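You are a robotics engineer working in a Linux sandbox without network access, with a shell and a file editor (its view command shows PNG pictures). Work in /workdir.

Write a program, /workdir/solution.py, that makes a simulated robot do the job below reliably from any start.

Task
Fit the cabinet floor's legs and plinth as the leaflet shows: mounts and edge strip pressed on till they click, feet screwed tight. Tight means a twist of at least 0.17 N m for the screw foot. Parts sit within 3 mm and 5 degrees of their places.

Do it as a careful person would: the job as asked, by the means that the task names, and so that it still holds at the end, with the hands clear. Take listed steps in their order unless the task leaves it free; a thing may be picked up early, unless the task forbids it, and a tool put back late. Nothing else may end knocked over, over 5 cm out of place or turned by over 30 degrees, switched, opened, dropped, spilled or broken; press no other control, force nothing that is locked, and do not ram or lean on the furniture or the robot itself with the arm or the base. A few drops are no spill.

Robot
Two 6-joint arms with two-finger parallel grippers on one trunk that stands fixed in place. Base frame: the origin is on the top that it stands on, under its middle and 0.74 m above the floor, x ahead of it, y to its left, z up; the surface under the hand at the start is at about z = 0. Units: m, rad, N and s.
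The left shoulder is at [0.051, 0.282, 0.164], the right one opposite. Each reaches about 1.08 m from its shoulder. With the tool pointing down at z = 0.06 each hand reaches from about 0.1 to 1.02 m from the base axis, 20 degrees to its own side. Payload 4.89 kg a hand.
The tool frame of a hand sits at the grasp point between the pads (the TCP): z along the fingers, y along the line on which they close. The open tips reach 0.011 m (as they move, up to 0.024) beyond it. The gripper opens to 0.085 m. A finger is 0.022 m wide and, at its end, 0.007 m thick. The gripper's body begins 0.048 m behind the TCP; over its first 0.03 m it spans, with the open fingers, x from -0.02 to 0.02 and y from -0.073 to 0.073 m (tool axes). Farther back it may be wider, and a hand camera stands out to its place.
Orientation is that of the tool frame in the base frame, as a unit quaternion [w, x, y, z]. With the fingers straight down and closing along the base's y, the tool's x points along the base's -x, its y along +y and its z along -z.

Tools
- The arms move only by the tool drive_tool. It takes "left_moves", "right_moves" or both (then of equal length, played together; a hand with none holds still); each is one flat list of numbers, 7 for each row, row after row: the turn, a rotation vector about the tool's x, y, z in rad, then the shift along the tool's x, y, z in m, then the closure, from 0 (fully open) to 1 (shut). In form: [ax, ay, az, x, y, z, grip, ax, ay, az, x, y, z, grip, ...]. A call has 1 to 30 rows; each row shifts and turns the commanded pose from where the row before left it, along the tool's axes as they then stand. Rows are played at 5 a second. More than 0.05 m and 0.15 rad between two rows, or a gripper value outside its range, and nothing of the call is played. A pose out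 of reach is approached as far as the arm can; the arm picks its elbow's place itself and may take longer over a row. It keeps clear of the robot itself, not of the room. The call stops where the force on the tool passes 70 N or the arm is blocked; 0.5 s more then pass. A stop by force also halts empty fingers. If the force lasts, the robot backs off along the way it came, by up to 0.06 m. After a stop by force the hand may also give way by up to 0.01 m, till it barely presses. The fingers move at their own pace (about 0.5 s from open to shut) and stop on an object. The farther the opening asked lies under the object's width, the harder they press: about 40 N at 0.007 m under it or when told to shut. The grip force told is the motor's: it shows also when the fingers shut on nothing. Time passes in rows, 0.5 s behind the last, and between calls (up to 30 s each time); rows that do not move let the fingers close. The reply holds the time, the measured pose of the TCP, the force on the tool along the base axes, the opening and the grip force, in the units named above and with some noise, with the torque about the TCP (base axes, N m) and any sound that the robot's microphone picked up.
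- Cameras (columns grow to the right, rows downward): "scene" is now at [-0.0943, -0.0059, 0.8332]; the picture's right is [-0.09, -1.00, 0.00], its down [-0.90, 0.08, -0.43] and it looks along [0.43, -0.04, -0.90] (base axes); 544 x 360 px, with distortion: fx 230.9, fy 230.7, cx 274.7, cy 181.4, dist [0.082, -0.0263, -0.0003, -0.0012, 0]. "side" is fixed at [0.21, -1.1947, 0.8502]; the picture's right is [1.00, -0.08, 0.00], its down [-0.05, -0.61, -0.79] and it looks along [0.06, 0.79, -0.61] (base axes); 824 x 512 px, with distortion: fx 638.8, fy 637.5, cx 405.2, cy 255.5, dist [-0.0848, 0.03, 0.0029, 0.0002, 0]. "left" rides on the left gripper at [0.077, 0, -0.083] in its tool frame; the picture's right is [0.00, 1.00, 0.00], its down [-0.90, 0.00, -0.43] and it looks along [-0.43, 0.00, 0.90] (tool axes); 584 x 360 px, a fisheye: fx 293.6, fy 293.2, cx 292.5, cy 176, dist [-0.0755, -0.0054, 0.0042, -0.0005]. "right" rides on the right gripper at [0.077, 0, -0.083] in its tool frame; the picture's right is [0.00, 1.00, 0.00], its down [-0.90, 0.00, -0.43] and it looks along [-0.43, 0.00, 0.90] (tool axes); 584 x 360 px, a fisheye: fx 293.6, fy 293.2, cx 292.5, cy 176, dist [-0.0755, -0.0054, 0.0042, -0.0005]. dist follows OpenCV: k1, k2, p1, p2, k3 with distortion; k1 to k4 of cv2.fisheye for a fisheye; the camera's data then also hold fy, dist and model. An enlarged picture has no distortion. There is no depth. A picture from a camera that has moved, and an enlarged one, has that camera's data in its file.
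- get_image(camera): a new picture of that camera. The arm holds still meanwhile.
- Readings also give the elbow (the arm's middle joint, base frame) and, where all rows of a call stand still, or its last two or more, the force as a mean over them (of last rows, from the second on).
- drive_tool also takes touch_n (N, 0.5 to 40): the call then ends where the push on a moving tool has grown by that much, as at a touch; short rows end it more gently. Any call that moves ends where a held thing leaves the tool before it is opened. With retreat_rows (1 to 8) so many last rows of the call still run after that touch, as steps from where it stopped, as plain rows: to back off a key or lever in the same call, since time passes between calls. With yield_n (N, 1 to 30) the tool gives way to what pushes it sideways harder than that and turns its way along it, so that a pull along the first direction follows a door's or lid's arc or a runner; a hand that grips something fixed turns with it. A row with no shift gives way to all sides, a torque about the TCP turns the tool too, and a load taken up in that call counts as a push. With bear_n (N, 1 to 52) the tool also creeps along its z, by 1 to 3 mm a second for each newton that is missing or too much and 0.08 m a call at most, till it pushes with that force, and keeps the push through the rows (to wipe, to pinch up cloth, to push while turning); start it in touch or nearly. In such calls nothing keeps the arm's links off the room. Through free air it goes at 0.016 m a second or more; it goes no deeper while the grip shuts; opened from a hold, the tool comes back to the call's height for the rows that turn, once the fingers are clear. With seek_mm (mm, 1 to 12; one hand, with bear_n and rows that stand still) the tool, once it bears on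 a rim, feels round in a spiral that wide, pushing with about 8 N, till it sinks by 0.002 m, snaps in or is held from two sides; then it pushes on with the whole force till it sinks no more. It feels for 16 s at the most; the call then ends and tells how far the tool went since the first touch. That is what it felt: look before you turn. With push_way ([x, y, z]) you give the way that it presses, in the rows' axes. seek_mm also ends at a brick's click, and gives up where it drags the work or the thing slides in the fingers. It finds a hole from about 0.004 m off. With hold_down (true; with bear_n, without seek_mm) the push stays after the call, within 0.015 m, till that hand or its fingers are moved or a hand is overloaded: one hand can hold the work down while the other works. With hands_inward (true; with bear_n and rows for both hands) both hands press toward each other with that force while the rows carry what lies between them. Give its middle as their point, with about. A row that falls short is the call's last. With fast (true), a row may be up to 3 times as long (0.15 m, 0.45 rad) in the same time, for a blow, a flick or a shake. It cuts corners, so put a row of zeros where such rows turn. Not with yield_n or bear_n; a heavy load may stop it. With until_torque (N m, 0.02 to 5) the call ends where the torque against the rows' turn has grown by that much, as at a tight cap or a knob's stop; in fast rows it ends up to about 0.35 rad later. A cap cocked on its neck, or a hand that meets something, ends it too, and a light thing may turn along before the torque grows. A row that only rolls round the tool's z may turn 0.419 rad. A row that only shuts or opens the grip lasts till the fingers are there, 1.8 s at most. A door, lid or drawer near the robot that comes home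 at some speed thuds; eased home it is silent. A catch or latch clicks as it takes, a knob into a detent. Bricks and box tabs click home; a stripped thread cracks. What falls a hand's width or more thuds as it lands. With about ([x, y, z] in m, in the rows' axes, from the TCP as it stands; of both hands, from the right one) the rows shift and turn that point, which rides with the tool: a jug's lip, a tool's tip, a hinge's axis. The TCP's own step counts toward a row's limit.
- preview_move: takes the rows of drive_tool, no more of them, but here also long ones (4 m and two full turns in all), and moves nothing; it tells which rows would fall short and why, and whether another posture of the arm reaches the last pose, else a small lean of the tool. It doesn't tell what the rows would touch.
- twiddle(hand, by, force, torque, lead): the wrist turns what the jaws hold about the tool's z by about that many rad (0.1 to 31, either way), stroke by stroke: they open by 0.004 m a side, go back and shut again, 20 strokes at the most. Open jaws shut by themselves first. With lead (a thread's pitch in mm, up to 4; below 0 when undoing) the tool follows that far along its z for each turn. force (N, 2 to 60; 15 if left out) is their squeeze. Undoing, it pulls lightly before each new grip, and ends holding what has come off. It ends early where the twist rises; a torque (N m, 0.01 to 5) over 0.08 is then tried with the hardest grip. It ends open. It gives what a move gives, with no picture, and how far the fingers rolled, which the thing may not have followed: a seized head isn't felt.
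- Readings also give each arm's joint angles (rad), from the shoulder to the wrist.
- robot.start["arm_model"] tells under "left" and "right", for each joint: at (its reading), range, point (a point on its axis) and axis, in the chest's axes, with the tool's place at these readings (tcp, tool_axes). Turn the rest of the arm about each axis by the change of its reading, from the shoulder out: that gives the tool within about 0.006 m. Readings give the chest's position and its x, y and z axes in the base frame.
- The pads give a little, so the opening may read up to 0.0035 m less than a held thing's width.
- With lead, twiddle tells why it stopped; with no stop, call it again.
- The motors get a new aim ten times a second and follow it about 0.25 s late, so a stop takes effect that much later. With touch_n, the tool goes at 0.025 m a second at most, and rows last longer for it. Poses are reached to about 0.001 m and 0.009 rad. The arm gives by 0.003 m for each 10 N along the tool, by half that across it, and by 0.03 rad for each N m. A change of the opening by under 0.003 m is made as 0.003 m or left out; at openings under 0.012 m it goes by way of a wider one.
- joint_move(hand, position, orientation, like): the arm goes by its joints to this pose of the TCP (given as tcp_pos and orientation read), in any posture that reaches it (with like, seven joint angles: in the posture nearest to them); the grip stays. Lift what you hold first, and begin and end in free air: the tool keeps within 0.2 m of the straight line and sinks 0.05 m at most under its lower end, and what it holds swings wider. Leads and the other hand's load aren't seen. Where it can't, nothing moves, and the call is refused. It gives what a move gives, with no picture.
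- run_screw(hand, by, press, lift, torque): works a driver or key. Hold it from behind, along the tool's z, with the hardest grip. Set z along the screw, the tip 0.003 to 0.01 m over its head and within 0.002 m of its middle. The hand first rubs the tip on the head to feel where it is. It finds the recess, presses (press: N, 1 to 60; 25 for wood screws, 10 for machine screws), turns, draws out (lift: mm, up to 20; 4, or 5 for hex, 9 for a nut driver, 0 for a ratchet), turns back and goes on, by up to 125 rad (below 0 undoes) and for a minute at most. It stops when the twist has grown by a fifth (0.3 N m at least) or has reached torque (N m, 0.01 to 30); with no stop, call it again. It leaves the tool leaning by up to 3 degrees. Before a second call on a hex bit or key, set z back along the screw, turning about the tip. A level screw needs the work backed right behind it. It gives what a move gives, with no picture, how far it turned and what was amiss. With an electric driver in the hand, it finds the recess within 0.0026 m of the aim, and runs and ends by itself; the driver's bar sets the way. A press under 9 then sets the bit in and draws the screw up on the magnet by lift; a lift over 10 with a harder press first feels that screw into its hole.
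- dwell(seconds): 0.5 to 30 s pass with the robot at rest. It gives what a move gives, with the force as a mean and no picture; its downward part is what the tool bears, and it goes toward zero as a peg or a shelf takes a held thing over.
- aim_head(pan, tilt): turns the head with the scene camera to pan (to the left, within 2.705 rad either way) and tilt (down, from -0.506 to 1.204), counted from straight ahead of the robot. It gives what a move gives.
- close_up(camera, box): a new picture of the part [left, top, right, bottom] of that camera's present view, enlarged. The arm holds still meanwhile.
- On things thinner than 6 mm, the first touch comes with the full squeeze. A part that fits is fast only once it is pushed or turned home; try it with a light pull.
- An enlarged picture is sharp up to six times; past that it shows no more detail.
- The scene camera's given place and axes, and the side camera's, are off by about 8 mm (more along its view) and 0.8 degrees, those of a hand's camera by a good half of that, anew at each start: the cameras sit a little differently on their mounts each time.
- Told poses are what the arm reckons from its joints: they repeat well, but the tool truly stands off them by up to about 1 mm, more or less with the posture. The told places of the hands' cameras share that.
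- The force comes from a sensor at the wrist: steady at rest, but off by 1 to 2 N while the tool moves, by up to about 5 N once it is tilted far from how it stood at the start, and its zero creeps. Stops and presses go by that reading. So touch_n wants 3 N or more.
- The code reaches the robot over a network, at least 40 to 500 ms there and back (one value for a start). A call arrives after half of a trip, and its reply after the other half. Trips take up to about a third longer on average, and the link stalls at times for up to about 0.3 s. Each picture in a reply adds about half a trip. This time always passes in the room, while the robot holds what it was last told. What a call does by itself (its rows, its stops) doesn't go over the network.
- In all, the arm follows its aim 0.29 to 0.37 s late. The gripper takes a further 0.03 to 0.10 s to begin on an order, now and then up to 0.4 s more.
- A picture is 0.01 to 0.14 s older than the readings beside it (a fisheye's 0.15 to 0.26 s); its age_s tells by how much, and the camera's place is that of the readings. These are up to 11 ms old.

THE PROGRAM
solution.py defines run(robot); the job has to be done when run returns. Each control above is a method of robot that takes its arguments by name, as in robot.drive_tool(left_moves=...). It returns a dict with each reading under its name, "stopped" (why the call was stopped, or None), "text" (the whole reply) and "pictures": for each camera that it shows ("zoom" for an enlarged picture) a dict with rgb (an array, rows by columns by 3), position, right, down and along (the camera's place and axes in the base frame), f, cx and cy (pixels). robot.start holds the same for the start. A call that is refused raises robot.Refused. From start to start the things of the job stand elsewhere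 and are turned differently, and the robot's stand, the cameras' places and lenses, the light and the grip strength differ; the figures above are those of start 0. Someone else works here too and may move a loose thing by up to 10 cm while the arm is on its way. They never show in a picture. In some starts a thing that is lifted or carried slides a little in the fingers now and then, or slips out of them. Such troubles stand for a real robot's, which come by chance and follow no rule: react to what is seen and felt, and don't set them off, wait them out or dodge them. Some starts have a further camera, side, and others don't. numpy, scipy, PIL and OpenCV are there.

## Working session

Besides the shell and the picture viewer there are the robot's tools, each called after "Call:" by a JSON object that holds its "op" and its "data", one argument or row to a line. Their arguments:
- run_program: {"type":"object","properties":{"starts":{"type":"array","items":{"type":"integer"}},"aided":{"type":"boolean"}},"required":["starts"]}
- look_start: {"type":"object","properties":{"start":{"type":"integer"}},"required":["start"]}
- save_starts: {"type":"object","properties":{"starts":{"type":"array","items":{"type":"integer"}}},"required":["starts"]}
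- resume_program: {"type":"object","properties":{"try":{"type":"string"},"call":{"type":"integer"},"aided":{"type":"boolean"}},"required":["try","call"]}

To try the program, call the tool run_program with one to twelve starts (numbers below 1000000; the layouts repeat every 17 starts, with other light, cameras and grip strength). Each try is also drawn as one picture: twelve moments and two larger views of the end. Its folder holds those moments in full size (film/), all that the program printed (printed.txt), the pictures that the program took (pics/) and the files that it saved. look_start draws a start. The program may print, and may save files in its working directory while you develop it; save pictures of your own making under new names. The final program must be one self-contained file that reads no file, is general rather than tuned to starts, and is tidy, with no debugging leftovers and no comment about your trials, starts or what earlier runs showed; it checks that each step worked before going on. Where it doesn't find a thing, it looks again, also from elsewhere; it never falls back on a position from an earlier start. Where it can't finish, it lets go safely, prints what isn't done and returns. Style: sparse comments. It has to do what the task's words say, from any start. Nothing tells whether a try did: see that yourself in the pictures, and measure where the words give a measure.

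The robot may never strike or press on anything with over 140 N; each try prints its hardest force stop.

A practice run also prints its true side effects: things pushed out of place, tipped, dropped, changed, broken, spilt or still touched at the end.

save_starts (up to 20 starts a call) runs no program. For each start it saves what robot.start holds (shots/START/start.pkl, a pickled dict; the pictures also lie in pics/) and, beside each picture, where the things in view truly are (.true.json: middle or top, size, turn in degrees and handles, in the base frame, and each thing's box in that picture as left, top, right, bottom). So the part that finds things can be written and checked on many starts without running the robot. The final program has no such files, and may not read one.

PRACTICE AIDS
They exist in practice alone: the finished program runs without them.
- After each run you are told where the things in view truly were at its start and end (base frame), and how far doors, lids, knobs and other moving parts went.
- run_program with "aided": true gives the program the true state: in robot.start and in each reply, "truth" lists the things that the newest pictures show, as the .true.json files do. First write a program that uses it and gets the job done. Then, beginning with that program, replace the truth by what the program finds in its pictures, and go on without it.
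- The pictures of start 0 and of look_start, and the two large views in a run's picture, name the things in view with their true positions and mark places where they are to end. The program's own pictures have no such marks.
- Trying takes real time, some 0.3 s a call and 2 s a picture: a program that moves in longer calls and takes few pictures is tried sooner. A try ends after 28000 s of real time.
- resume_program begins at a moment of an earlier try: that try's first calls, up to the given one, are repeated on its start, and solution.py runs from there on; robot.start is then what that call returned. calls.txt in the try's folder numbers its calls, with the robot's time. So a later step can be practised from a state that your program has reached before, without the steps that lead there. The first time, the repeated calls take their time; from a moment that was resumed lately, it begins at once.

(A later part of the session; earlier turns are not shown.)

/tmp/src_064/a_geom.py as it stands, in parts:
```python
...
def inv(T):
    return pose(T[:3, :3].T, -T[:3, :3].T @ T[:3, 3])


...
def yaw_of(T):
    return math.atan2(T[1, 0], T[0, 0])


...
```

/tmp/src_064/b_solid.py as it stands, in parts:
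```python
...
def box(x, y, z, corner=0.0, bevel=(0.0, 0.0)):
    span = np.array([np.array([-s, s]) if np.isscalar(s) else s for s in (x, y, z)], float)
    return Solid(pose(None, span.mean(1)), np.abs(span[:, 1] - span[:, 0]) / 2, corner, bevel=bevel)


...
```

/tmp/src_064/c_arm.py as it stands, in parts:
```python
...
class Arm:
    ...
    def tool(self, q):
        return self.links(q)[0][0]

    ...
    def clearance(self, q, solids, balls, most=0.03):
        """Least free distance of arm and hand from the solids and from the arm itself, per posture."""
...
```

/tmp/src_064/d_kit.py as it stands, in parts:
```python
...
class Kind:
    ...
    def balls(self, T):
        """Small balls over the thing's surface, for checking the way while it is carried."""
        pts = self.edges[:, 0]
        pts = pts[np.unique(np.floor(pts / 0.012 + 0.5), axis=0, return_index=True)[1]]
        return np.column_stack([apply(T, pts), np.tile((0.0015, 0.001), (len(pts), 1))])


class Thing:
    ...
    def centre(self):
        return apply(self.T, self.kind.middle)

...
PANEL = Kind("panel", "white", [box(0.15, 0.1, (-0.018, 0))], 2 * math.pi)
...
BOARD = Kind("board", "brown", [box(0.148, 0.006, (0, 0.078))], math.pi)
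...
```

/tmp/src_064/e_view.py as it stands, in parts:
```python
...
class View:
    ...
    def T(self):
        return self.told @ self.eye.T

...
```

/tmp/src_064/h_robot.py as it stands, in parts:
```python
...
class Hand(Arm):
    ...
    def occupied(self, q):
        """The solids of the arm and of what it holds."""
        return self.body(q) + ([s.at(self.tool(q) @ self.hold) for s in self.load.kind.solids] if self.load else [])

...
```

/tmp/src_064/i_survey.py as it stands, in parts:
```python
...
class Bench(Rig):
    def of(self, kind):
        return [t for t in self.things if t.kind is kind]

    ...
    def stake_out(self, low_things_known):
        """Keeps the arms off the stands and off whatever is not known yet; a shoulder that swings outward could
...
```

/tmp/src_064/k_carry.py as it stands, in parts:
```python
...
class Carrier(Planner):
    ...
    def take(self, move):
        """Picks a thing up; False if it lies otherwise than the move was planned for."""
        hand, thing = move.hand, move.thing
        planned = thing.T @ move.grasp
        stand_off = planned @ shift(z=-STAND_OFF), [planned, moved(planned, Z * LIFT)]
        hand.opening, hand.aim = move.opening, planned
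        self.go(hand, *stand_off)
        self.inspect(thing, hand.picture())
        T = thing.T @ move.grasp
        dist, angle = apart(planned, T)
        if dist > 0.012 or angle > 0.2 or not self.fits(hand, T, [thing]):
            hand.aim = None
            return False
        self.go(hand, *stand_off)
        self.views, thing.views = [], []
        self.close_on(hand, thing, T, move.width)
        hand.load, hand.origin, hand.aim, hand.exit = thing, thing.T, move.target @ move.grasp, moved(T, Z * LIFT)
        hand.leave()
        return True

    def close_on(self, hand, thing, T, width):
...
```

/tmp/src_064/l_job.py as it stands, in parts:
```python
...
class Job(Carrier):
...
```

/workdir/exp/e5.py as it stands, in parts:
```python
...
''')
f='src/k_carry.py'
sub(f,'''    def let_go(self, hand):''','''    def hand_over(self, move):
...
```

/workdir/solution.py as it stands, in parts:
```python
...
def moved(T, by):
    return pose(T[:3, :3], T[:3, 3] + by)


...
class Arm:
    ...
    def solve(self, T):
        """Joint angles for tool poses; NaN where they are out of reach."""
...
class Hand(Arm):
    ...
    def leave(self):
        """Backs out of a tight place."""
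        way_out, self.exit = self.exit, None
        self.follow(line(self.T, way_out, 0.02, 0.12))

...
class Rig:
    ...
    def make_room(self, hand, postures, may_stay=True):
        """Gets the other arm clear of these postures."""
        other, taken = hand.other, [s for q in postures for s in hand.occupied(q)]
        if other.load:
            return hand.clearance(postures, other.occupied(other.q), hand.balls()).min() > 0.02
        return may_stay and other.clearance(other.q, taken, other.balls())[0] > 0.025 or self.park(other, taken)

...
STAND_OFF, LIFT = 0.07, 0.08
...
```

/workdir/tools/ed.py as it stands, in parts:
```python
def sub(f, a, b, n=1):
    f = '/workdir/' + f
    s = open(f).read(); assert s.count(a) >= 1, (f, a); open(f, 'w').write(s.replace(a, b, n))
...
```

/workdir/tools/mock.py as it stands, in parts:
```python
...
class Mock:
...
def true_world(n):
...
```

```bash
cd /workdir && cat src/l_job.py
```

```text
# ---------------------------------------------------------------- the job

TIGHT, HEAD = 0.23, 0.0516
PLINTH, STRIP_SEAT = np.array([0, -0.0902, 0.0083]), 0.066
SLIDING = np.array([0.003, 0.003, 0.05, 0.005, 0.005, 0.0008])
TIPPING = np.array([0.03, 0.003, 0.005, 0.003, 0.002, 0.0007])


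class Slot:
    """A part's place in the panel's frame; entry is how far above it the part first meets its mate."""

    def __init__(self, kind, place, entry, spins):
        self.kind, self.entry, self.part, self.done = kind, entry, None, False
        self.turned, self.pops, self.views = 0.0, None, []
        self.places = [shift(*place) @ spin(2 * math.pi * k / spins) for k in range(spins)]
        self.place = self.places[0]


class Job(Carrier):
    def __init__(self, robot):
        super().__init__(robot)
        self.board, self.strip = Slot(BOARD, PLINTH, 0.0265, 2), Slot(STRIP, PLINTH + STRIP_SEAT * Z, 0.0125, 2)
        self.feet = [Slot(FOOT, (x, y, 0.034), 0.016, 24) for x, y in SEATS]
        self.steps = [[Slot(MOUNT, (x, y, 0), 0.011, 2) for x, y in SEATS],
                      [Slot(CLIP, (x, y, 0.0045), 0.0455, 1) for x, y in SEATS[:2]],
                      self.feet, [self.board], [self.strip]]
        self.slots = [slot for step in self.steps for slot in step]
        self.upright, self.regrips, self.hitches = False, 0, (Setback, robot.Refused, ValueError, LookupError)

    @property
    def up(self):
        return self.panel.T[:3, 2]

    def assembly(self):
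        return [self.panel] + [slot.part for slot in self.slots if slot.part]

    def loose(self, *kinds):
        return [t for t in self.things if t.kind in kinds and t not in self.assembly()]

    def arrange(self):
        for slot in self.slots:
            if slot.part:
                slot.part.T = self.panel.T @ slot.place

    def follow_panel(self, views):
        body, before = [t for t in self.assembly() if t.kind in (PANEL, MOUNT, FOOT)], self.panel.T
        for reach in 0.005, 0.015:
            score = support(fit(body, views, self.blockers(body), SLIDING, reach))
            if score < 0.6:
                self.panel.T = before
            self.arrange()
            if score >= 0.6:
                return True
        return False

    def find_panel(self):
        """Looks for the panel from farther off; tells whether it was found."""
        self.views = []
        for _ in range(2):
            self.look(self.panel.T[:3, 3] + 0.04 * Z, 0.38, unlike=self.views, but=self.assembly())
        if self.follow_panel(self.views):
            return True
        for seen in find(PANEL, self.views, self.top, [t for t in self.things if t not in self.assembly()], 1)[:1]:
            self.panel.T = min(seen.T, seen.T @ spin(math.pi), key=lambda T: apart(T, self.panel.T)[1])
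            self.arrange()
        return self.follow_panel(self.views)

    def track(self, views):
        """Follows the panel, which slides a little whenever it is worked on; tells whether the views were enough."""
        if self.follow_panel(views):
            return True
        if not self.find_panel():
            raise Setback("the panel was not found")
        return False

    def low_side(self, afresh):
        """The side to which the panel tips, in its own frame, or None if it lies level."""
        if afresh:
            self.views, body = [], self.assembly()
            for _ in range(3):
                self.look(self.panel.centre(), 0.3, unlike=self.views, but=body)
            for reach in 0.01, 0.004:
                fit(body, self.views, self.blockers(body), LOOSE, reach)
            self.track(self.views)
        side = min((X, -X, Y, -Y), key=lambda way: self.panel.T[2, :3] @ way)
        return side if self.panel.T[2, :3] @ side < -0.012 else None

    def free_slide(self, side):
        """The longest shift of the panel away from one of its sides that leaves room for the other things."""
        rim = np.vstack([t.kind.balls(t.T) for t in self.assembly()])[:, :3]
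        solids = self.blockers(self.assembly()) + self.fixtures + POST + [s for h in self.hands for s in h.base()]
        small = [s for t in self.loose(MOUNT, CLIP, FOOT) for s in t.solids()]
        ways = [far * spin(yaw_of(self.panel.T) + turn)[:3, :3] @ -side
                for far in (0.08, 0.06, 0.045) for turn in (0, 0.15, -0.15, 0.3, -0.3)]
        return next((way for way in ways if gaps(small, rim + way).min() > 0.03
                     and min(gaps(solids, rim + t * way).min() for t in (0.5, 1)) > 0.002), None)

    def level_panel(self):
        """A panel that tips over the mat's edge is pushed onto the mat, for the plinth needs it level."""
        for afresh in False, True:
            side = self.low_side(afresh)
            way = None if side is None else self.free_slide(side)
            if way is None:
                return
        edge, gap = side * (0.169, 0.119, 0) - 0.01 * Z, 0.008 * unit(way)
        tips = Grasps(PANEL, 0.06, [(edge, 90 * abs(side[0]), lean, 0, 0) for lean in (0, 12, -12, 24, -24)])
        hand, T = self.reach(self.panel, tips, [self.panel.T, moved(self.panel.T, way / 2)])
        if hand.feel(T, 5):
            raise Setback("the fingers met something beside the panel")
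        hand.feel(moved(T, gap + way), 30)
        slid = hand.T[:3, 3] - T[:3, 3] - gap
        self.panel.T, hand.exit = moved(self.panel.T, slid), moved(hand.exit, slid)
        self.arrange()
        hand.move(moved(T, slid), 0.004)
        hand.leave()
        self.low_side(True)

    def track_plinth(self, hands):
        """Measures how the board stands in its clips, which can tip outward; the strip's place follows it."""
        slots, trials, views = [slot for slot in (self.board, self.strip) if slot.part], [], []
        for _ in range(2):
            views += filter(None, [self.look(slots[-1].part.centre(), 0.28, hands, views, self.assembly())])
        self.track(views)
        blockers, foot = self.blockers([slot.part for slot in slots]), self.panel.T @ shift(*PLINTH)
        for lean in -0.03, 0.02, 0.07, 0.12, 0.17:
            T = foot @ pose(rot(X * lean))
            body = [Thing(BOARD, T), Thing(STRIP, T @ shift(z=STRIP_SEAT))][:len(slots)]
            score = support(fit(body, views, blockers, TIPPING, 0.004, self.panel.T[:3, :3]))
            trials.append((score - 10 * max(body[0].T[:3, 2] @ self.panel.T[:3, 1] - 0.015, 0), body))
        score, body = ranked(trials)[0]
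        if find_ends(body, views, blockers) > 0.003:
            score = support(fit(body, views, blockers, TIPPING, 0.004, self.panel.T[:3, :3]))
        if score < 0.5:
            raise Setback("the plinth is not in its clips")
        self.board.place = inv(self.panel.T) @ body[0].T
        self.strip.places = [self.board.place @ shift(z=STRIP_SEAT) @ spin(turn) for turn in (0, math.pi)]
        self.strip.place = self.strip.places[0]
        self.arrange()
        return score

    # ------------------------------------------------------------ joining

    def line_up(self, hand, slot, target):
        """Brings the held part to just above its place, correcting by eye."""
        slot.place = min(slot.places, key=lambda place: apart(self.panel.T @ place, target)[1])
        goal = lambda height: self.panel.T @ shift(z=height) @ slot.place @ inv(hand.hold)
        self.go(hand, goal(slot.entry + 0.06), [goal(0)])
        if not self.track([hand.picture()]):
            self.go(hand, goal(slot.entry + 0.06), [goal(0)])
        hand.exit = hand.T
        hand.feel(goal(slot.entry + 0.025), 6, 0.005)
        watchers = self.watch(hand, slot.views)
        for _ in range(4):
            views = [h.picture() for h in watchers]
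            self.follow_panel(views)
            self.check_hold(hand, views)
            T = goal(slot.entry + 0.007)
            if np.isnan(hand.solve(goal(0))[0, 0]) or not self.fits(hand, T, []):
                raise Setback(f"the {slot.kind.name} has shifted too far in the fingers")
            dist, angle = apart(hand.T, T)
            hand.move(T, 0.01)
            if dist < 0.0015 and angle < 0.03:
                break
        slot.views = slot.views[-3:] + views[1:]
        self.make_room(hand, hand.solve(goal(0)))
        hand.zero()

    def height(self, hand, slot):
        """How far the held part is above its place."""
        return (inv(self.panel.T @ slot.place) @ hand.T @ hand.hold)[2, 3]

    def lower(self, hand, slot, height, force=5):
        hand.feel(moved(hand.T, self.up * (height - self.height(hand, slot))), force, 0.003)
        return self.height(hand, slot)

    def sink(self, hand, slot, height, **options):
        """Presses lightly until the held part is down at a height or sinks no more."""
        before = self.height(hand, slot)
        for _ in range(6):
            hand.press(10, -self.up, **options)
            now = self.height(hand, slot)
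            if now < height or now > before - 0.002:
                return now
            before = now
        return before

    def click_in(self, hand, slot):
        self.lower(hand, slot, slot.entry - 0.004)
        snaps = self.state["snaps"]
        if self.sink(hand, slot, 0.005) > slot.entry - 0.004:
            hand.press(20, -self.up, seek_mm=4)
        for force in 32, 42, 52:
            if self.state["snaps"] == snaps and -0.004 < self.height(hand, slot) < slot.entry - 0.003:
                hand.press(force, -self.up, 8)
        hand.relax()
        return self.state["snaps"] > snaps

    def cap(self, hand, slot):
        """A strip that stays high rests on the board with its side; one that sinks half way, with its end wall."""
        self.lower(hand, slot, slot.entry - 0.004)
        if self.sink(hand, slot, 0.0025, yield_n=2) > 0.007:
            hand.press(12, -self.up, seek_mm=4)
            self.sink(hand, slot, 0.0025, yield_n=2)
        if self.height(hand, slot) > 0.0025:
            return False
        self.bear_on_strip(hand, [32])
        hand.hold = inv(hand.T) @ moved(hand.T @ hand.hold, -self.up * self.height(hand, slot))
        return True

    def slide_on(self, hand, slot):
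        if self.lower(hand, slot, -0.001) > 0.002 and self.sink(hand, slot, 0.002) > slot.entry - 0.004:
            hand.press(12, -self.up, seek_mm=3)
        if 0.002 < self.height(hand, slot) < slot.entry - 0.004:
            self.sink(hand, slot, 0.002)
        hand.relax()
        return self.height(hand, slot) < 0.003

    def drop_in(self, hand, slot):
        """A foot is let go just above its thread, which would jerk the mount loose if the foot were held."""
        return self.lower(hand, slot, 0.0138, 4) < 0.0148

    def seat(self, hand, slot, target):
        engage = {MOUNT: self.click_in, CLIP: self.slide_on, FOOT: self.drop_in, BOARD: self.slide_on, STRIP: self.cap}
        for _ in range(3):
            self.line_up(hand, slot, target)
            if engage[slot.kind](hand, slot):
                break
            hand.relax()
            hand.leave()
            if slot.kind is STRIP:
                self.track_plinth([hand.other])
        else:
            raise Setback(f"a {slot.kind.name} did not go in")
        slot.part, slot.done, hand.load = hand.load, slot.kind is not FOOT, None
        if slot.kind is FOOT:
            slot.place, slot.turned = shift(z=0.012) @ slot.place, 0.0
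        if slot.kind is STRIP and self.unsnapped() <= 0:
            self.straighten(hand)
        else:
            hand.relax()
        self.withdraw(hand)

    def withdraw(self, hand):
        self.arrange()
        self.let_go(hand)
        self.track([hand.picture()])

    # ------------------------------------------------------------ the plinth

    def bear_on_strip(self, hand, forces):
        """Pushes the strip toward the bases of the mounts; a push straight down would lever them out."""
        snaps, aim = self.state["snaps"], (0, SEATS[0][1] - 0.017, 0)
        way = unit(apply(self.panel.T, aim) - apply(self.panel.T @ self.strip.place, (0, 0, 0.015)))
        for force in forces:
            if self.state["snaps"] == snaps:
                hand.press(force, way, 8, yield_n=2)
        if self.state["snaps"] > snaps:
            self.strip.pops = self.state["pops"]
        hand.press(2, -self.up, 8, yield_n=2)

    def press_strip(self):
        """Presses the strip home with the fingertips; if it has never clicked, it is taken off and put on anew."""
        self.track_plinth(self.hands)
        slot = self.strip
        tips = Grasps(STRIP, 0, [((x, 0, 0.019), a, 0, 0, 12 * abs(x)) for x in (0, 0.03, -0.03) for a in (0, 90)])
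        hand, T = self.reach(slot.part, tips, [slot.part.T])
        if hand.feel(moved(T, -0.01 * Z), 4, 0.003):
            self.bear_on_strip(hand, [12, 32, 42])
        hand.leave()
        if slot.pops is None and self.unsnapped() > 0:
            self.track_plinth(self.hands)
            hand, target = self.grip_strip(), slot.part.T
            hand.load, hand.origin, slot.part, slot.done = slot.part, self.homes[STRIP], None, False
            hand.leave()
            self.track_plinth([hand.other])
            self.seat(hand, slot, target)

    def grip_strip(self):
        strip = self.strip.part
        move = self.moves(strip, [strip.T], LIFT, True)[0]
        if not move:
            raise NoWay("there is no room to grip the plinth")
        hand, T = move.hand, strip.T @ move.grasp @ shift(z=0.004)
        hand.opening = move.opening
        self.go(hand, T @ shift(z=-STAND_OFF), [T])
        self.close_on(hand, strip, T, move.width)
        return hand

    def straighten(self, hand):
        """Draws the gripped plinth outward until the clips' rings bear on the mounts, and eases its weight onto
        them there; let go in any other way, it tips the clips."""
        hand.exit = hand.T @ shift(z=-STAND_OFF)
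        end = spin(math.pi * ((self.panel.T[:3, 0] @ (hand.T @ hand.hold)[:3, 0]) < 0))
        grasp = shift(z=STRIP_SEAT) @ end @ inv(hand.hold)
        goal = lambda out, lean: self.panel.T @ shift(*PLINTH + (0, -out, 0.0025)) @ pose(rot(X * -lean)) @ grasp
        self.make_room(hand, hand.solve([goal(0, 0), goal(0.003, 0.05)]))
        hand.move(goal(0, 0), 0.001, 3)
        hand.zero()
        hand.move(goal(0.003, 0.05), 0.001)
        hand.move(goal(0.003, 0.025), 0.001, 3)
        down = hand.T[:3, :3].T @ -self.up
        for _ in range(15):
            if hand.push() @ down < -2.6:
                break
            hand.rows([(0, 0, 0, *0.0004 * down)] + [np.zeros(6)] * 3)

    def true_up(self):
        """Checks, strictly at first, that the plinth stands upright and centred, and grips it again if it does not."""
        self.track_plinth(self.hands)
        off = np.linalg.norm((self.strip.place[:3, 3] - PLINTH - STRIP_SEAT * Z) * (2, 1, 1))
        self.upright = off < 0.003 + 0.0003 * self.regrips and apart(self.board.place, np.eye(4))[1] < 0.032
        if not self.upright:
            self.regrips += 1
            hand = self.grip_strip()
            self.straighten(hand)
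            self.withdraw(hand)

    # ------------------------------------------------------------ the feet

    def free_arc(self, hand, foot, T, depth):
        """Postures along the longest tightening stroke about a tool pose that is free down to a depth."""
        rolls = np.linspace(hand.high[5], hand.low[5], 60)[::hand.sign]
        levels = [np.fmax(*hand.solve([moved(T, Z * -down) @ spin(a) for a in (0, 1)])) for down in (0, depth)]
        postures = np.repeat(np.array(levels)[:, None], 60, 1)
        postures[..., 5] = rolls
        free = (hand.clearance(postures, self.solids(hand, [foot]), hand_balls(0.064)).reshape(2, -1) > 0.004).all(0)
        edges = np.flatnonzero(np.diff(np.r_[0, free, 0])).reshape(-1, 2)
        first, last = max(edges, key=lambda e: e[1] - e[0], default=(0, 0))
        return postures[0, first:last]

    def hover(self, foot, depth, turning):
        """Brings a hand straight above a foot in its mount; returns it, its free stroke and its grip on the head."""
        grasp = self.grasps[FOOT][0].T[0]
        arcs = [(self.free_arc(hand, foot, foot.T @ grasp, depth), hand) for hand in self.hands]
        arc, hand = max(arcs, key=lambda a: len(a[0]) - 2 * np.abs(a[0][:1] - a[1].q)[:, :3].sum())
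        if len(arc) < (8 if turning else 1):
            raise NoWay("there is no room to grip a foot")
        postures = arc[1:-1:6] if turning else arc[len(arc) // 2:][:1]
        grasp = inv(foot.T) @ hand.tool(postures[0])
        hand.opening = 0.066
        self.go(hand, foot.T @ grasp @ shift(z=-0.055), [hand.tool(q) for q in postures])
        if not self.track([hand.picture()]):
            raise Setback("the panel was not where it had been")
        return hand, arc, foot.T @ grasp

    def screw(self, slot):
        """A foot that has not been turned yet counts as loose until it is felt in its mount."""
        foot, fresh = slot.part, slot.turned == 0
        hand, arc, T = self.hover(foot, 0.015, True)
        slot.part = None if fresh else foot
        self.close_on(hand, foot, T, HEAD)
        slot.part = foot
        while not self.stroke(hand, slot, hand.sign * (hand.q[5] - arc[-1, 5])):
            if slot.turned > 24:
                slot.part = None if fresh and T[2, 3] - hand.T[2, 3] < 0.003 else foot
                raise Setback("a foot turns without getting tight")
            spring = hand.push() * GIVE * Z
            hand.grip(0.064)
            hand.rows([(0, 0, 0, *spring)])
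            hand.roll(hand.sign * (hand.q[5] - arc[0, 5]), rest=1)
            hand.grip(HEAD - SQUEEZE)
        slot.place, slot.done = shift(z=0.034 - slot.place[2, 3]) @ slot.place, True
        self.withdraw(hand)

    def stroke(self, hand, slot, angle):
        """Turns the gripped foot by up to an angle, slowly near the end of its thread; tells whether it is tight.
        The push is kept until the fingers open, so that the mount cannot rise."""
        angle = min(angle, max(24.1 - slot.turned, 0.5))
        fast = float(np.clip(17.0 - slot.turned, 0, max(angle, 0)))
        for part, step, force in (fast, 0.25, 8), (angle - fast, 0.08, 10):
            if part > 0.05:
                before = hand.q[5]
                stopped = hand.roll(part, step, bear_n=force, until_torque=0.16)
                slot.turned += hand.sign * (before - hand.q[5])
                if stopped and self.tighten(hand):
                    return True
        return False

    def tighten(self, hand):
        twists = []
        for _ in range(7):
            hand.roll(0.04, 0.02, 2, bear_n=10)
            twists.append(hand.twist())
            if len(twists) > 2 and np.mean(twists[-3:]) > TIGHT:
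                return True
        return False

    def unsnapped(self):
        fitted = sum(slot.done for slot in self.slots if slot.kind in (MOUNT, STRIP))
        return fitted - self.state["snaps"] + self.state["pops"]

    def relatch(self, slot):
        """A mount that has popped takes again once the fingers, reaching past its foot, lift it and push it home."""
        hand, _, T = self.hover(slot.part, 0.04, False)
        hand.exit = hand.T
        hand.move(T @ shift(z=-0.01))
        hand.feel(T @ shift(z=0.04), 4)
        hand.zero()
        hand.grip(HEAD - SQUEEZE)
        hand.move(moved(hand.T, 0.0035 * self.up), 0.001, 3)
        for force in 8, 18, 25, 32:
            if self.unsnapped() > 0 or force < 10:
                hand.press(force, -self.up, 6, yield_n=1)
        hand.press(2, -self.up, 6, yield_n=1)
        slot.pops = self.state["pops"]
        hand.grip(0.07, 2)
        hand.move(T)
        self.withdraw(hand)

    def secure(self, near):
        """Goes over the push fits, the nearest first, until as many have snapped home as there should be."""
        for slot in sorted(self.feet + [self.strip], key=lambda slot: apart(slot.place, near.place)[0]):
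            if slot.done and self.unsnapped() > 0 and slot.pops != self.state["pops"]:
                self.press_strip() if slot is self.strip else self.relatch(slot)

    # ------------------------------------------------------------ the order of work

    def carry(self, move, slot):
        if not self.take(move):
            return False
        if move.sequel:
            self.hand_over(move)
            move = move.sequel
        if move.final:
            self.seat(move.hand, slot, move.target)
        else:
            self.set_down(move.hand, move.target)
        return True

    def next_move(self, slot):
        """The move that brings a part nearer to a slot, or else one that gets another part out of the way."""
        things, rise = self.loose(slot.kind), slot.entry + 0.06
        targets = [self.panel.T @ place for place in slot.places]
        others = self.loose(MOUNT, CLIP, FOOT, STRIP)
        space = np.vstack([slot.kind.balls(moved(targets[0], Z * up))[:, :3] for up in (0, 0.02, 0.04)])
        for thing in others:
            on_panel = self.panel.solids()[0].distance(thing.centre() * (1, 1, 0.3)) < 0
            if on_panel or gaps(thing.solids(), space).min() < 0.005:
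                if thing not in things:
                    return self.detour(thing, [], rise)
                things = [thing]
                break
        move = self.plan(things, targets, rise)
        places = np.array([t.centre() for t in things] + [targets[0][:3, 3]])
        nearest = sorted(others, key=lambda t: gaps(t.solids(), places, most=0.3).min())[:6]
        for thing in [] if move else nearest + self.loose(BOARD):
            self.things.remove(thing)
            helps = thing not in things and self.plan(things, targets, rise)
            self.things.append(thing)
            move = helps and self.detour(thing, [], rise)
            if move:
                break
        return move

    def free_strip(self):
        """Moves the strip early if the board, once it is fitted, would make it hard to pick up."""
        board = Thing(BOARD, self.panel.T @ self.board.place @ pose(rot(X * 0.12), (0, -0.004, 0)))
        targets, rise = [board.T @ shift(z=STRIP_SEAT) @ spin(turn) for turn in (0, math.pi)], self.strip.entry + 0.06
        for _ in range(3):
            strip = self.locate(STRIP)[0]
            self.things.append(board)
            costs = [move.cost for move in self.moves(strip, targets, rise, True) if move]
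            self.things.remove(board)
            move = min(costs, default=9) > 2.6 and self.detour(strip, targets, rise, [board])
            if not move or self.carry(move, self.strip):
                break

    def locate(self, kind):
        """The loose things of a kind, once whatever has gone missing or may have been disturbed has been looked at."""
        if not self.loose(kind) and not self.lost:
            self.lost.append((kind, self.panel.centre()))
        for _ in range(12):
            doubted = [t for t in self.loose(MOUNT, CLIP, FOOT, *LONG) if t.doubted]
            if self.lost:
                self.search(*self.lost.pop())
            elif doubted:
                self.review(doubted[0], [])
        if not self.loose(kind):
            raise Setback(f"a {kind.name} was not found")
        return self.loose(kind)

    def advance(self, slot):
        """Makes one move toward filling a slot."""
        if not slot.part:
            things = self.locate(slot.kind)
            move = self.next_move(slot)
            if not move:
                for thing in things:
                    thing.doubted = True
                raise NoWay(f"no way was found to move a {slot.kind.name}")
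            self.carry(move, slot)
        if slot.part and not slot.done:
            self.screw(slot)

    def persist(self, action, finished=None, tries=3):
        """Repeats an action, recovering from setbacks, until it has led to its end or else has run through once."""
        for _ in range(tries):
            if finished and finished():
                break
            try:
                self.recover()
                action()
                if not finished:
                    break
            except self.hitches as hitch:
                print(f"Setback: {hitch}")

    def fill(self, slot):
        """Fits a part, and does so again if the check has taken it off."""
        for _ in range(3):
            self.persist(lambda: self.advance(slot), lambda: slot.done, 14)
            if not slot.done:
                return False
            self.check(slot)
            if slot.done:
                return True
        return False

    def check(self, slot):
        """Makes good what the last step may have disturbed."""
        for _ in range(3 if self.strip.done else 1):
            self.persist(lambda: self.secure(slot), lambda: self.unsnapped() <= 0)
            if self.strip.done:
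                self.upright = False
                self.persist(self.true_up, lambda: self.upright, 7)
            elif self.board.done:
                self.persist(lambda: self.track_plinth(self.hands))
            if self.unsnapped() <= 0:
                break

    def work(self):
        self.persist(self.survey)
        for step in self.steps if self.homes else []:
            if not self.board.done:
                self.persist(self.level_panel)
            if self.board in step:
                self.persist(self.free_strip)
            away = lambda slot: min(np.linalg.norm((self.panel.T @ slot.place)[:3, 3] - h.shoulder) for h in self.hands)
            if not all(self.fill(slot) for slot in sorted(step, key=away, reverse=True)):
                return

    def finish(self):
        """Folds the arms up; a thing for which no free place is found is lowered where it is."""
        self.persist(self.recover)
        for hand in self.hands:
            if hand.load:
                hand.zero()
                hand.feel(moved(hand.T, -Z * hand.T[2, 3]), 4)
                self.let_go(hand)
        for hand in self.hands:
            self.persist(lambda: self.park(hand))

    def faults(self):
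        faults = [f"a {slot.kind.name} is not fitted" for slot in self.slots if not slot.done]
        faults += ["a mount or the strip has not clicked home"] * (self.unsnapped() > 0)
        return faults + ["the plinth does not stand true"] * (self.strip.done and not self.upright)


def run(robot):
    job = Job(robot)
    for part in job.work, job.finish:
        try:
            part()
        except job.hitches as hitch:
            print(f"Stopped: {hitch}")
    print("Not done: " + "; ".join(job.faults()) if job.faults() else "All parts are fitted.")
```

```bash
cd /workdir && cat tools/ed.py tools/build.py tools/past.py; cat exp/dbg.py; cat exp/resume.txt; ls runs | tail -40
```

```text
def sub(f, a, b, n=1):
    f = '/workdir/' + f
    s = open(f).read(); assert s.count(a) >= 1, (f, a); open(f, 'w').write(s.replace(a, b, n))
def swap(f, name, new, indent='    '):
    """replace a whole def by new text"""
    indent = " " * indent if isinstance(indent, int) else indent; import re
    f = '/workdir/' + f; s = open(f).read()
    m = re.search(r'^%sdef %s\(.*?(?=^\n*(?:%s\S|\S)(?<!\)))' % (indent, name, indent), s, re.S | re.M)
    lines = s.split('\n'); i = next(k for k, l in enumerate(lines) if l.startswith('%sdef %s(' % (indent, name)))
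    j = i + 1
    while j < len(lines) and (not lines[j].strip() or lines[j].startswith(indent + ' ')): j += 1
    while not lines[j - 1].strip(): j -= 1
    if not new.strip(): j += 1
    open(f, 'w').write('\n'.join(lines[:i] + (new.strip('\n').split('\n') if new.strip() else []) + lines[j:]))
import glob,sys
def source(extra=(), upto='zz'):
    files=[f for f in sorted(glob.glob('/workdir/src/*.py')) if f.split('/')[-1][0]<=upto]
    return ''.join(open(f).read() for f in files+list(extra))
def load(upto='zz', extra=()):
    ns={}
    for f in [f for f in sorted(glob.glob('/workdir/src/*.py')) if f.split('/')[-1][0]<=upto]+list(extra):
        exec(compile(open(f).read(),f,'exec'),ns)
    ns['flat_pose'] = lambda x, y, z, yaw: ns['pose'](ns['rot'](ns['Z'] * yaw), (x, y, z))
    return ns
if __name__=='__main__':
    upto=sys.argv[1] if len(sys.argv)>1 else 'zz'
    open('/workdir/solution.py','w').write(source(sys.argv[2:],upto))
"""job_at(run, call): the program's model at the last checkpoint before a call; view_at(job, call): that call's picture."""
import sys,glob,os; sys.path[:0]=['/workdir/tools']
from dev import *
import build as _b; NS=_b.load(); globals().update(NS)
from runs import replies, pic_of
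import dev; dev.__dict__.update(NS); KINDS.update({k:NS[v.name.upper()] for k,v in KINDS.items()})
class Fake:
    Refused=Exception
    def __init__(s,R): s.start=R[0][2]
def job_at(run,call):
    R=replies(run); s=Job(Fake(R)); s.R,s.run=R,run
    cks=[int(f.split('_')[-1][:-4]) for f in glob.glob(f'/workdir/runs/{run}/ck_*.pkl')]
    ck=pickle.load(open(f'/workdir/runs/{run}/ck_{max([c for c in cks if c<=call] or [min(cks)])}.pkl','rb'))
    s.things=[Thing(NS[k],T,sc) for k,T,sc in ck['things']]; s.panel=s.of(PANEL)[0]
    s.top,s.fixtures=Solid(*ck['top']),[Solid(*f) for f in ck['fixtures']]
    for k,(i,k.place,k.done,k.turned) in ((k,v) for k,v in zip(s.slots,ck['slots'])): k.part=None if i is None else s.things[i]
    for h,v in zip(s.hands,ck['hands']): h.eye.T,h.eye.tone,h.opening,_=v; h.eye.casts=[h.eye.tone]*7
    goto(s,call); return s
def goto(s,call):
    for n,kw,o in s.R[max(1,call-30):call+1]:
        if n!='get_image': s.state.update(o)
def view_at(s,call):
    goto(s,call); n,kw,o=s.R[call]; assert n=='get_image',call
    h=s.hands[kw['camera']=='right']; p=dict(o['pictures'][h.side]); p['rgb']=cv2.imread(pic_of(s.run,call))[:,:,::-1]
    return View(p,h.T@CAMERA,h.eye,POST+h.shape(True)+h.other.shape(False))
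def truth_at(s,call,kind):
    for c in range(call,0,-1):
        t=[t for t in true_things(s.R[c][2].get('truth') or []) if t.kind is kind]
        if t: return t
def images(s,a,b): return [c for c in range(a,b+1) if s.R[c][0]=='get_image']
def save(ims,cols=3,size=(584,360),names=None):
    if os.path.exists('/workdir/v/a.png'): os.remove('/workdir/v/a.png')
    mont(ims,'/workdir/v/a.png',cols,size,names)


# ================================================================ development only
import time, traceback, pickle
LOG = open('log.txt', 'w')
flat_pose = lambda x, y, z, yaw: pose(rot(Z * yaw), (x, y, z))
def log(*a): print('%5.0f' % Spy.now, '#%d' % Spy.calls, *a, file=LOG, flush=True)
mm = lambda v: '(' + ','.join('%.1f' % (1000 * x) for x in np.atleast_1d(v)) + ')'
dg = lambda a: '%.1f' % math.degrees(a)
NAMES = {'panel': 'cabinet', 'mount': 'leg mount', 'clip': 'plinth clip', 'foot': 'screw foot', 'board': 'plinth board', 'strip': 'plinth edge'}
REC = open('replies.pkl', 'wb')
def bare(r): return {**r, 'pictures': {k: {a: b for a, b in p.items() if a != 'rgb'} for k, p in (r.get('pictures') or {}).items()}}
class Spy:
    now, calls, truth, last = 0.0, 0, [], ''
    def __init__(s, r): s.r, s.start, s.Refused = r, r.start, r.Refused
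    def __getattr__(s, name):
        def call(**kw):
            out = getattr(s.r, name)(**kw); Spy.calls += 1; Spy.now = out.get('time', Spy.now)
            if name == 'get_image': Spy.truth = (Spy.truth if Spy.last == name else []) + (out.get('truth') or [])
            Spy.last = name; pickle.dump((name, kw, bare(out)), REC); REC.flush()
            if name == 'get_image' and out.get('heard'): log('     HEARD', out['heard'])
            if name == 'drive_tool':
                side = 'left' if 'left_moves' in kw else 'right'; opt = {k: v for k, v in kw.items() if 'moves' not in k and k != 'push_way'}
                if out.get('heard') or opt or out['stopped']:
                    log('    ', side[0], opt, len(kw[side + '_moves']) // 7, 'p', mm(out[side + '_tcp_pos']), 'F', out[side + '_force'], 'T', out[side + '_torque'], 'gap', out[side + '_finger_gap'], 'q5', out[side + '_joint angles'][6], 'HEARD ' + str(out['heard']) if out.get('heard') else '', (out['stopped'] or '')[:110])
            return out
        return call
def err(t):
    c = [u for u in Spy.truth if u['name'].startswith(NAMES.get(t.kind.name, '?'))]
    if not c: return 'at ' + mm(t.centre())
    u = min(c, key=lambda u: np.linalg.norm(u['centre'] - t.centre()))
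    T = flat_pose(0, 0, 0, math.radians(u['yaw'])) @ pose(tipped(u.get('tilt', 0)))
    yaw = wrap(yaw_of(t.T) - math.radians(u['yaw']), math.pi) if t.kind.period else 0
    return 'err %s yaw %s tilt %s/%s' % (mm(t.centre() - u['centre']), dg(yaw), dg(angle_between(t.T[:3, 2], Z)), u.get('tilt', 0))
def spy(cls, name, show):
    old = getattr(cls, name)
    def new(s, *a, **k):
        t = time.process_time()
        try: out = old(s, *a, **k)
        except Setback as e: log(name, 'SETBACK', e); raise
        except Exception: log(name, 'SETBACK XBUG', traceback.format_exc()); raise
        text = show(s, out, *a, **k)
        if text: log(name, text, '[%.1fs]' % (time.process_time() - t) if time.process_time() - t > 2 else '')
        return out
    setattr(cls, name, new)
ln = lambda T: round(math.degrees(angle_between(T[:3, 2], -Z)))
spy(Job, 'survey', lambda s, o: ' '.join('%s%d%s' % (t.kind.name[:2], 100 * t.score, mm(t.centre()).replace('.0', '')) for t in s.things))
spy(Job, 'next_move', lambda s, m, *a: 'NONE' if not m else '%s %s %s cost %.1f w%d lean %d,%d %s to %s' % (m.hand.side, m.thing.kind.name, mm(m.thing.centre()), m.cost, 1000 * m.width, ln(m.thing.T @ m.grasp), ln(m.target @ m.grasp), 'FINAL' if m.final else 'detour', mm(m.target[:3, 3])))
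spy(Job, 'inspect', lambda s, o, t, v: err(t))
spy(Job, 'take', lambda s, o, m: '%s gap %.1f' % (o, 1000 * m.hand.gap))
spy(Job, 'check_hold', lambda s, o, h, v: '%.2f %s hold %s' % (o, err(h.load), mm(inv(h.hold)[:3, 3])))
spy(Job, 'follow_panel', lambda s, o, v: '%s %s at %s %s' % (o, err(s.panel), mm(s.panel.T[:3, 3]), dg(yaw_of(s.panel.T))))
spy(Job, 'track_plinth', lambda s, o, v: '%.2f %s off %s lean %s' % (o, err(s.slots[-2].part), mm(s.slots[-2].place[:3, 3] - PLINTH), dg(-math.asin(s.slots[-2].place[1, 2]))))
spy(Job, 'relatch', lambda s, o, slot: '%s loose %d' % (mm(slot.part.centre()), s.unsnapped()))
spy(Job, 'low_side', lambda s, o, a: '' if o is None and not a else '%s %s' % (o, np.round(s.up, 3)))
spy(Job, 'level_panel', lambda s, o: '')
spy(Job, 'press_strip', lambda s, o: 'loose %d' % s.unsnapped())
spy(Job, 'lower', lambda s, o, *a: mm(o))
spy(Job, 'search', lambda s, o, k, *a, **kw: '' if o and not a else '%s %s' % (k.name, o))
spy(Job, 'look', lambda s, o, p, *a, **k: '%s %s' % (mm(p), bool(o)))
spy(Job, 'watch', lambda s, o, h, *a: 'none' if len(o) < 2 else 'from %s in tool' % mm(inv(h.T)[:3, :3] @ ((o[1].T @ CAMERA)[:3, 3] - h.load.centre())))
spy(Job, 'stroke', lambda s, o, h, slot, a: '%s turned %.1f' % (o, slot.turned))
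for _n in 'click_in', 'slide_on', 'drop_in', 'cap': spy(Job, _n, lambda s, o, h, slot: '%s h %s' % (o, mm(s.height(h, slot))))
def checkpoint(s):
    sol = lambda o: (o.T, o.half, o.corner, o.grow)
    pickle.dump(dict(things=[(t.kind.name.upper(), t.T, t.score) for t in s.things], top=sol(s.top), fixtures=[sol(f) for f in s.fixtures],
        slots=[(s.things.index(k.part) if k.part else None, k.place, k.done, k.turned) for k in s.slots], start=FIRST,
        hands=[(h.eye.T, h.eye.tone, h.opening, None) for h in s.hands], state=bare(s.state), calls=Spy.calls), open('ck_%d.pkl' % Spy.calls, 'wb'))
def restore(s, ck):
    s.things = [Thing(globals()[k], T, sc) for k, T, sc in ck['things']]; s.homes = {t.kind: t.T for t in s.things}; s.panel = s.of(PANEL)[0]
    s.top, s.fixtures = Solid(*ck['top']), [Solid(*f) for f in ck['fixtures']]; s.state.update(ck['state']); Spy.calls = ck['calls']
    for k, (i, k.place, k.done, k.turned) in ((k, v) for k, v in zip(s.slots, ck['slots'])): k.part = None if i is None else s.things[i]
    if 'home' in ck: s.state.update(snaps=ck['home'], pops=0)
    for h, v in zip(s.hands, ck['hands']): h.eye.T, h.eye.tone, h.opening, _ = v; h.eye.casts = [h.eye.tone] * 7
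spy(Job, 'fill', lambda s, o, slot: '======== %s %s loose %d' % (slot.kind.name, o, s.unsnapped()))
def truth_line(): 
    seen = {}
    for t in Spy.truth:
        if any(k in t['name'] for k in ('clip', 'board', 'panel', 'mount', 'strip')): seen[(t['name'].split()[1][:2], *[round(1000 * v) for v in t['centre']])] = t['tilt']
    return ' '.join('%s(%d,%d,%d t%d)' % (*k, v) for k, v in seen.items())
spy(Job, 'check', lambda s, o, slot: checkpoint(s) or '')
spy(Job, 'true_up', lambda s, o: '%s %s' % (s.upright, truth_line()))
spy(Job, 'straighten', lambda s, o, h: 'F %s h %s' % (np.round(s.panel.T[:3, :3].T @ (h.reading('force') - h.tare[0]), 1), mm((inv(s.panel.T) @ h.T @ h.hold)[:3, 3] - PLINTH)))
spy(Job, 'review', lambda s, o, t, v: '%s %s %s z %s' % (t.kind.name, o, err(t), np.round(t.T[:3, 2], 1)))
spy(Job, 'track', lambda s, o, v: '')
spy(Job, 'screw', lambda s, o, v: '')
spy(Job, 'finish', lambda s, o: 'loose %d' % s.unsnapped())
spy(Job, 'recover', lambda s, o: '')
spy(Job, 'seat', lambda s, o, *a: '')
_run = run
def run(robot):
    global FIRST
    robot = Spy(robot); FIRST = robot.start
    if robot.start.get('time', 0) > 1:
        ck = pickle.load(open(open('/workdir/exp/resume.txt').read().strip(), 'rb')); FIRST = robot.start = ck['start']
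        Job.survey = lambda s: restore(s, ck); _c = Job.check; c0 = ck['calls']
        Job.check = lambda s, slot: Spy.calls > c0 and _c(s, slot)
    pickle.dump(bare(robot.start), REC)
    try: _run(robot)
    except Exception: log(traceback.format_exc()); print(traceback.format_exc()[-600:])
    log('cpu', time.process_time())
/workdir/runs/058_start131/ck_410.pkl
062_start166
062_start167
062_start168
062_start169
062_start170
062_start171
063_start172
063_start173
063_start174
063_start175
063_start176
063_start177
063_start178
063_start179
064_start180
064_start181
064_start182
064_start183
064_start184
064_start185
064_start186
064_start187
064_start188
064_start189
064_start190
064_start191
065_start192
065_start193
065_start194
065_start195
065_start196
065_start197
065_start198
065_start199
065_start200
065_start201
065_start202
065_start203
066_start202
067_start202
```

```bash
cd /workdir && python - <<'E'
import sys; sys.path.insert(0,'tools')
from ed import sub
sub('src/k_carry.py', """moved(T, Z * LIFT)
        hand.leave()
        return True""", """moved(T, Z * LIFT)
        self.make_room(hand, hand.solve([T, hand.exit]))
        hand.leave()
        return True""")
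E
python tools/build.py && diff solution.py /tmp/final_064.py; OMP_NUM_THREADS=1 timeout 500 python exp/smoke.py 15 | tail -15; cat exp/smoke.py | head -50
```

```text
1711d1710
<         self.make_room(hand, hand.solve([T, hand.exit]))
m True 157/1s | m True 232/3s | m True 296/2s | m True 357/2s | c True 399/1s | c True 460/1s | f True 571/2s | f True 682/1s | f True 794/1s | f True 910/1s | b True 947/0s | s True 1300/2s | end 1305.6000000000815
import sys; sys.path[:0]=['tools']
import os
from mock import *
ns=Job.__init__.__globals__
n=int(sys.argv[1]); R=Mock(n); J=Job(R); world=true_world(n)
def fake_find(kind,views,bench,known,count,fallen=False):
    out=[t for t in world if t.kind is kind and t not in known]
    for t in out: t.score=0.9
    return out
ns['find']=fake_find; ns['find_bench']=lambda v:box((-0.07,0.77),(-0.7,0.7),1)
ns['fit']=lambda things,views,*a,**k:np.full((len(views),2),100.)
ns['refine']=lambda t,*a:Thing(t.kind,t.T,0.9); Job.unsnapped=lambda s:0
def tp(s,v): return 0.9
Job.track_plinth=tp; Hand.push=lambda s:np.zeros(3)
J.face_front=lambda:None; ns['find_blocks']=lambda *a:[t for t in world if t.kind is BLOCK]; ns['open_side']=lambda T,v:T
ns['Hand'].dropped=lambda s:False; Job.click_in=lambda s,h,slot:s.lower(h,slot,0) or True; ns['Hand'].twist=lambda s:0.3
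ns['Hand'].gap=property(lambda s:s.opening+(0.008 if getattr(s,'sq',0) else 0))
og=ns['Hand'].grip
def g(s,o,rows=1): s.sq=o<s.opening; s.sq and setattr(s,'sq',1); og(s,o,rows)
ns['Hand'].grip=g
Job.sink=lambda s,h,slot,height,**k:s.lower(h,slot,0.0005)
ost=Job.stroke
Job.stroke=lambda s,h,slot,a: ost(s,h,slot,a) or slot.turned>19
of=Job.fill
def fill(s,slot):
    t=time.time(); r=of(s,slot); print(slot.kind.name[0],r,'%.0f/%.0fs'%(R.r['time'],time.time()-t),end=' | ',flush=True); return r
Job.fill=fill
J.work(); J.finish(); print('end',R.r['time'])
```

```bash
cd /workdir && ls runs/066_start202 runs/067_start202 runs/065_start202 | head -40; cat runs/066_start202/printed.txt | head -30; cat runs/067_start202/printed.txt | head -40; tail -5 runs/067_start202/calls.txt
```

```text
runs/065_start202:
calls.txt
film
film.png
pics
printed.txt
solution.py

runs/066_start202:
calls.txt
film
film.png
pics
printed.txt
solution.py

runs/067_start202:
calls.txt
film
film.png
pics
printed.txt
solution.py
stopped None
time 921.1
left_tcp_pos [0.416, 0.5008, 0.4696]
left_force [0.3, -0.3, -0.2]
left_mean force [0.18, -0.44, -0.34]
left_finger_gap 0.0611
left_grip_force 0.1
left_joint angles [-0.599, -0.3, 0.0, 1.501, 1.199, 1.571, 1.6]
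right_tcp_pos [0.3407, 0.3595, 0.1636]
right_force [3.3, 1.4, -2.9]
right_mean force [2.77, 1.09, -3.2]
right_finger_gap 0.0122
right_grip_force 30.1
right_joint angles [1.063, 0.864, 0.0, 0.798, 1.679, 1.571, -2.07]
right joints allow a turn about the tool's z of [5.061, -0.873]
scene [('cabinet floo', [0.332, 0.142, 0.012], 0.0, 0), ('plinth board', [0.344, 0.36, 0.127], -1.0, 17)]
side [('cabinet floo', [0.332, 0.142, 0.012], 0.0, 0), ('plinth board', [0.344, 0.36, 0.127], -1.0, 17)]
stopped None
time 924.4
left_tcp_pos [0.1801, 0.2426, 0.4414]
left_force [0.0, 0.5, 0.3]
left_mean force [0.58, 0.15, -0.66]
left_finger_gap 0.0611
left_grip_force 0.1
left_joint angles [0.302, -0.698, 0.0, 1.751, 1.052, 1.571, 1.602]
right_tcp_pos [0.3406, 0.3595, 0.164]
right_force [1.4, 0.6, -2.1]
right_mean force [1.41, 0.67, -2.2]
right_finger_gap 0.0122
right_grip_force 30.1
right_joint angles [1.059, 0.871, 0.0, 0.782, 1.66, 1.559, -2.077]
left joints allow a turn about the tool's z of [4.538, -1.396]
scene [('cabinet floo', [0.332, 0.142, 0.012], 0.0, 0), ('plinth board', [0.343, 0.36, 0.127], -1.0, 16)]
side [('cabinet floo', [0.332, 0.142, 0.012], 0.0, 0), ('plinth board', [0.343, 0.36, 0.127], -1.0, 16)]
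461 919.0 s drive_tool
462 921.1 s drive_tool
463 924.4 s drive_tool
464 924.4 s get_image
465 924.5 s get_image
```

```bash
cd /workdir && cat > exp/room.py <<'E'
import sys; sys.path[:0]=['tools']
from mock import *
R=Mock(15); J=Job(R); world=true_world(15); J.things=list(world); J.top=box((-0.07,0.77),(-0.7,0.7),1); J.panel=J.of(PANEL)[0]; J.stake_out(True)
L,H=J.hands; board=J.of(BOARD)[0]; print('board',board.centre(), yaw_of(board.T))
J.state['left_joint angles']=[-0.599,-0.3,0,1.501,1.199,1.571,1.6]
q=np.array([1.063,0.864,0.798,1.679,1.571,-2.07]); Tup=H.tool(q); T=moved(Tup,-Z*LIFT)
H.load,H.hold=board,inv(T)@board.T; print('hold',H.hold[:3,3], 'tcp', T[:3,3])
for up in (0,0.02,0.04,0.06,0.08):
    qq=H.solve([moved(T,Z*up)]); print(up, L.clearance(L.q,H.occupied(qq[0]),L.balls()))
qq=H.solve([T,Tup]); print('both', L.clearance(L.q,[s for k in qq for s in H.occupied(k)],L.balls()))
E
OMP_NUM_THREADS=1 python exp/room.py
```

```text
board [0.34  0.36  0.047] 0.0
hold [-0.0011  0.001   0.0761] tcp [0.3404 0.3598 0.0841]
0 [0.03]
0.02 [0.03]
0.04 [-0.0083]
0.06 [-0.0154]
0.08 [-0.0177]
both [-0.0177]
```

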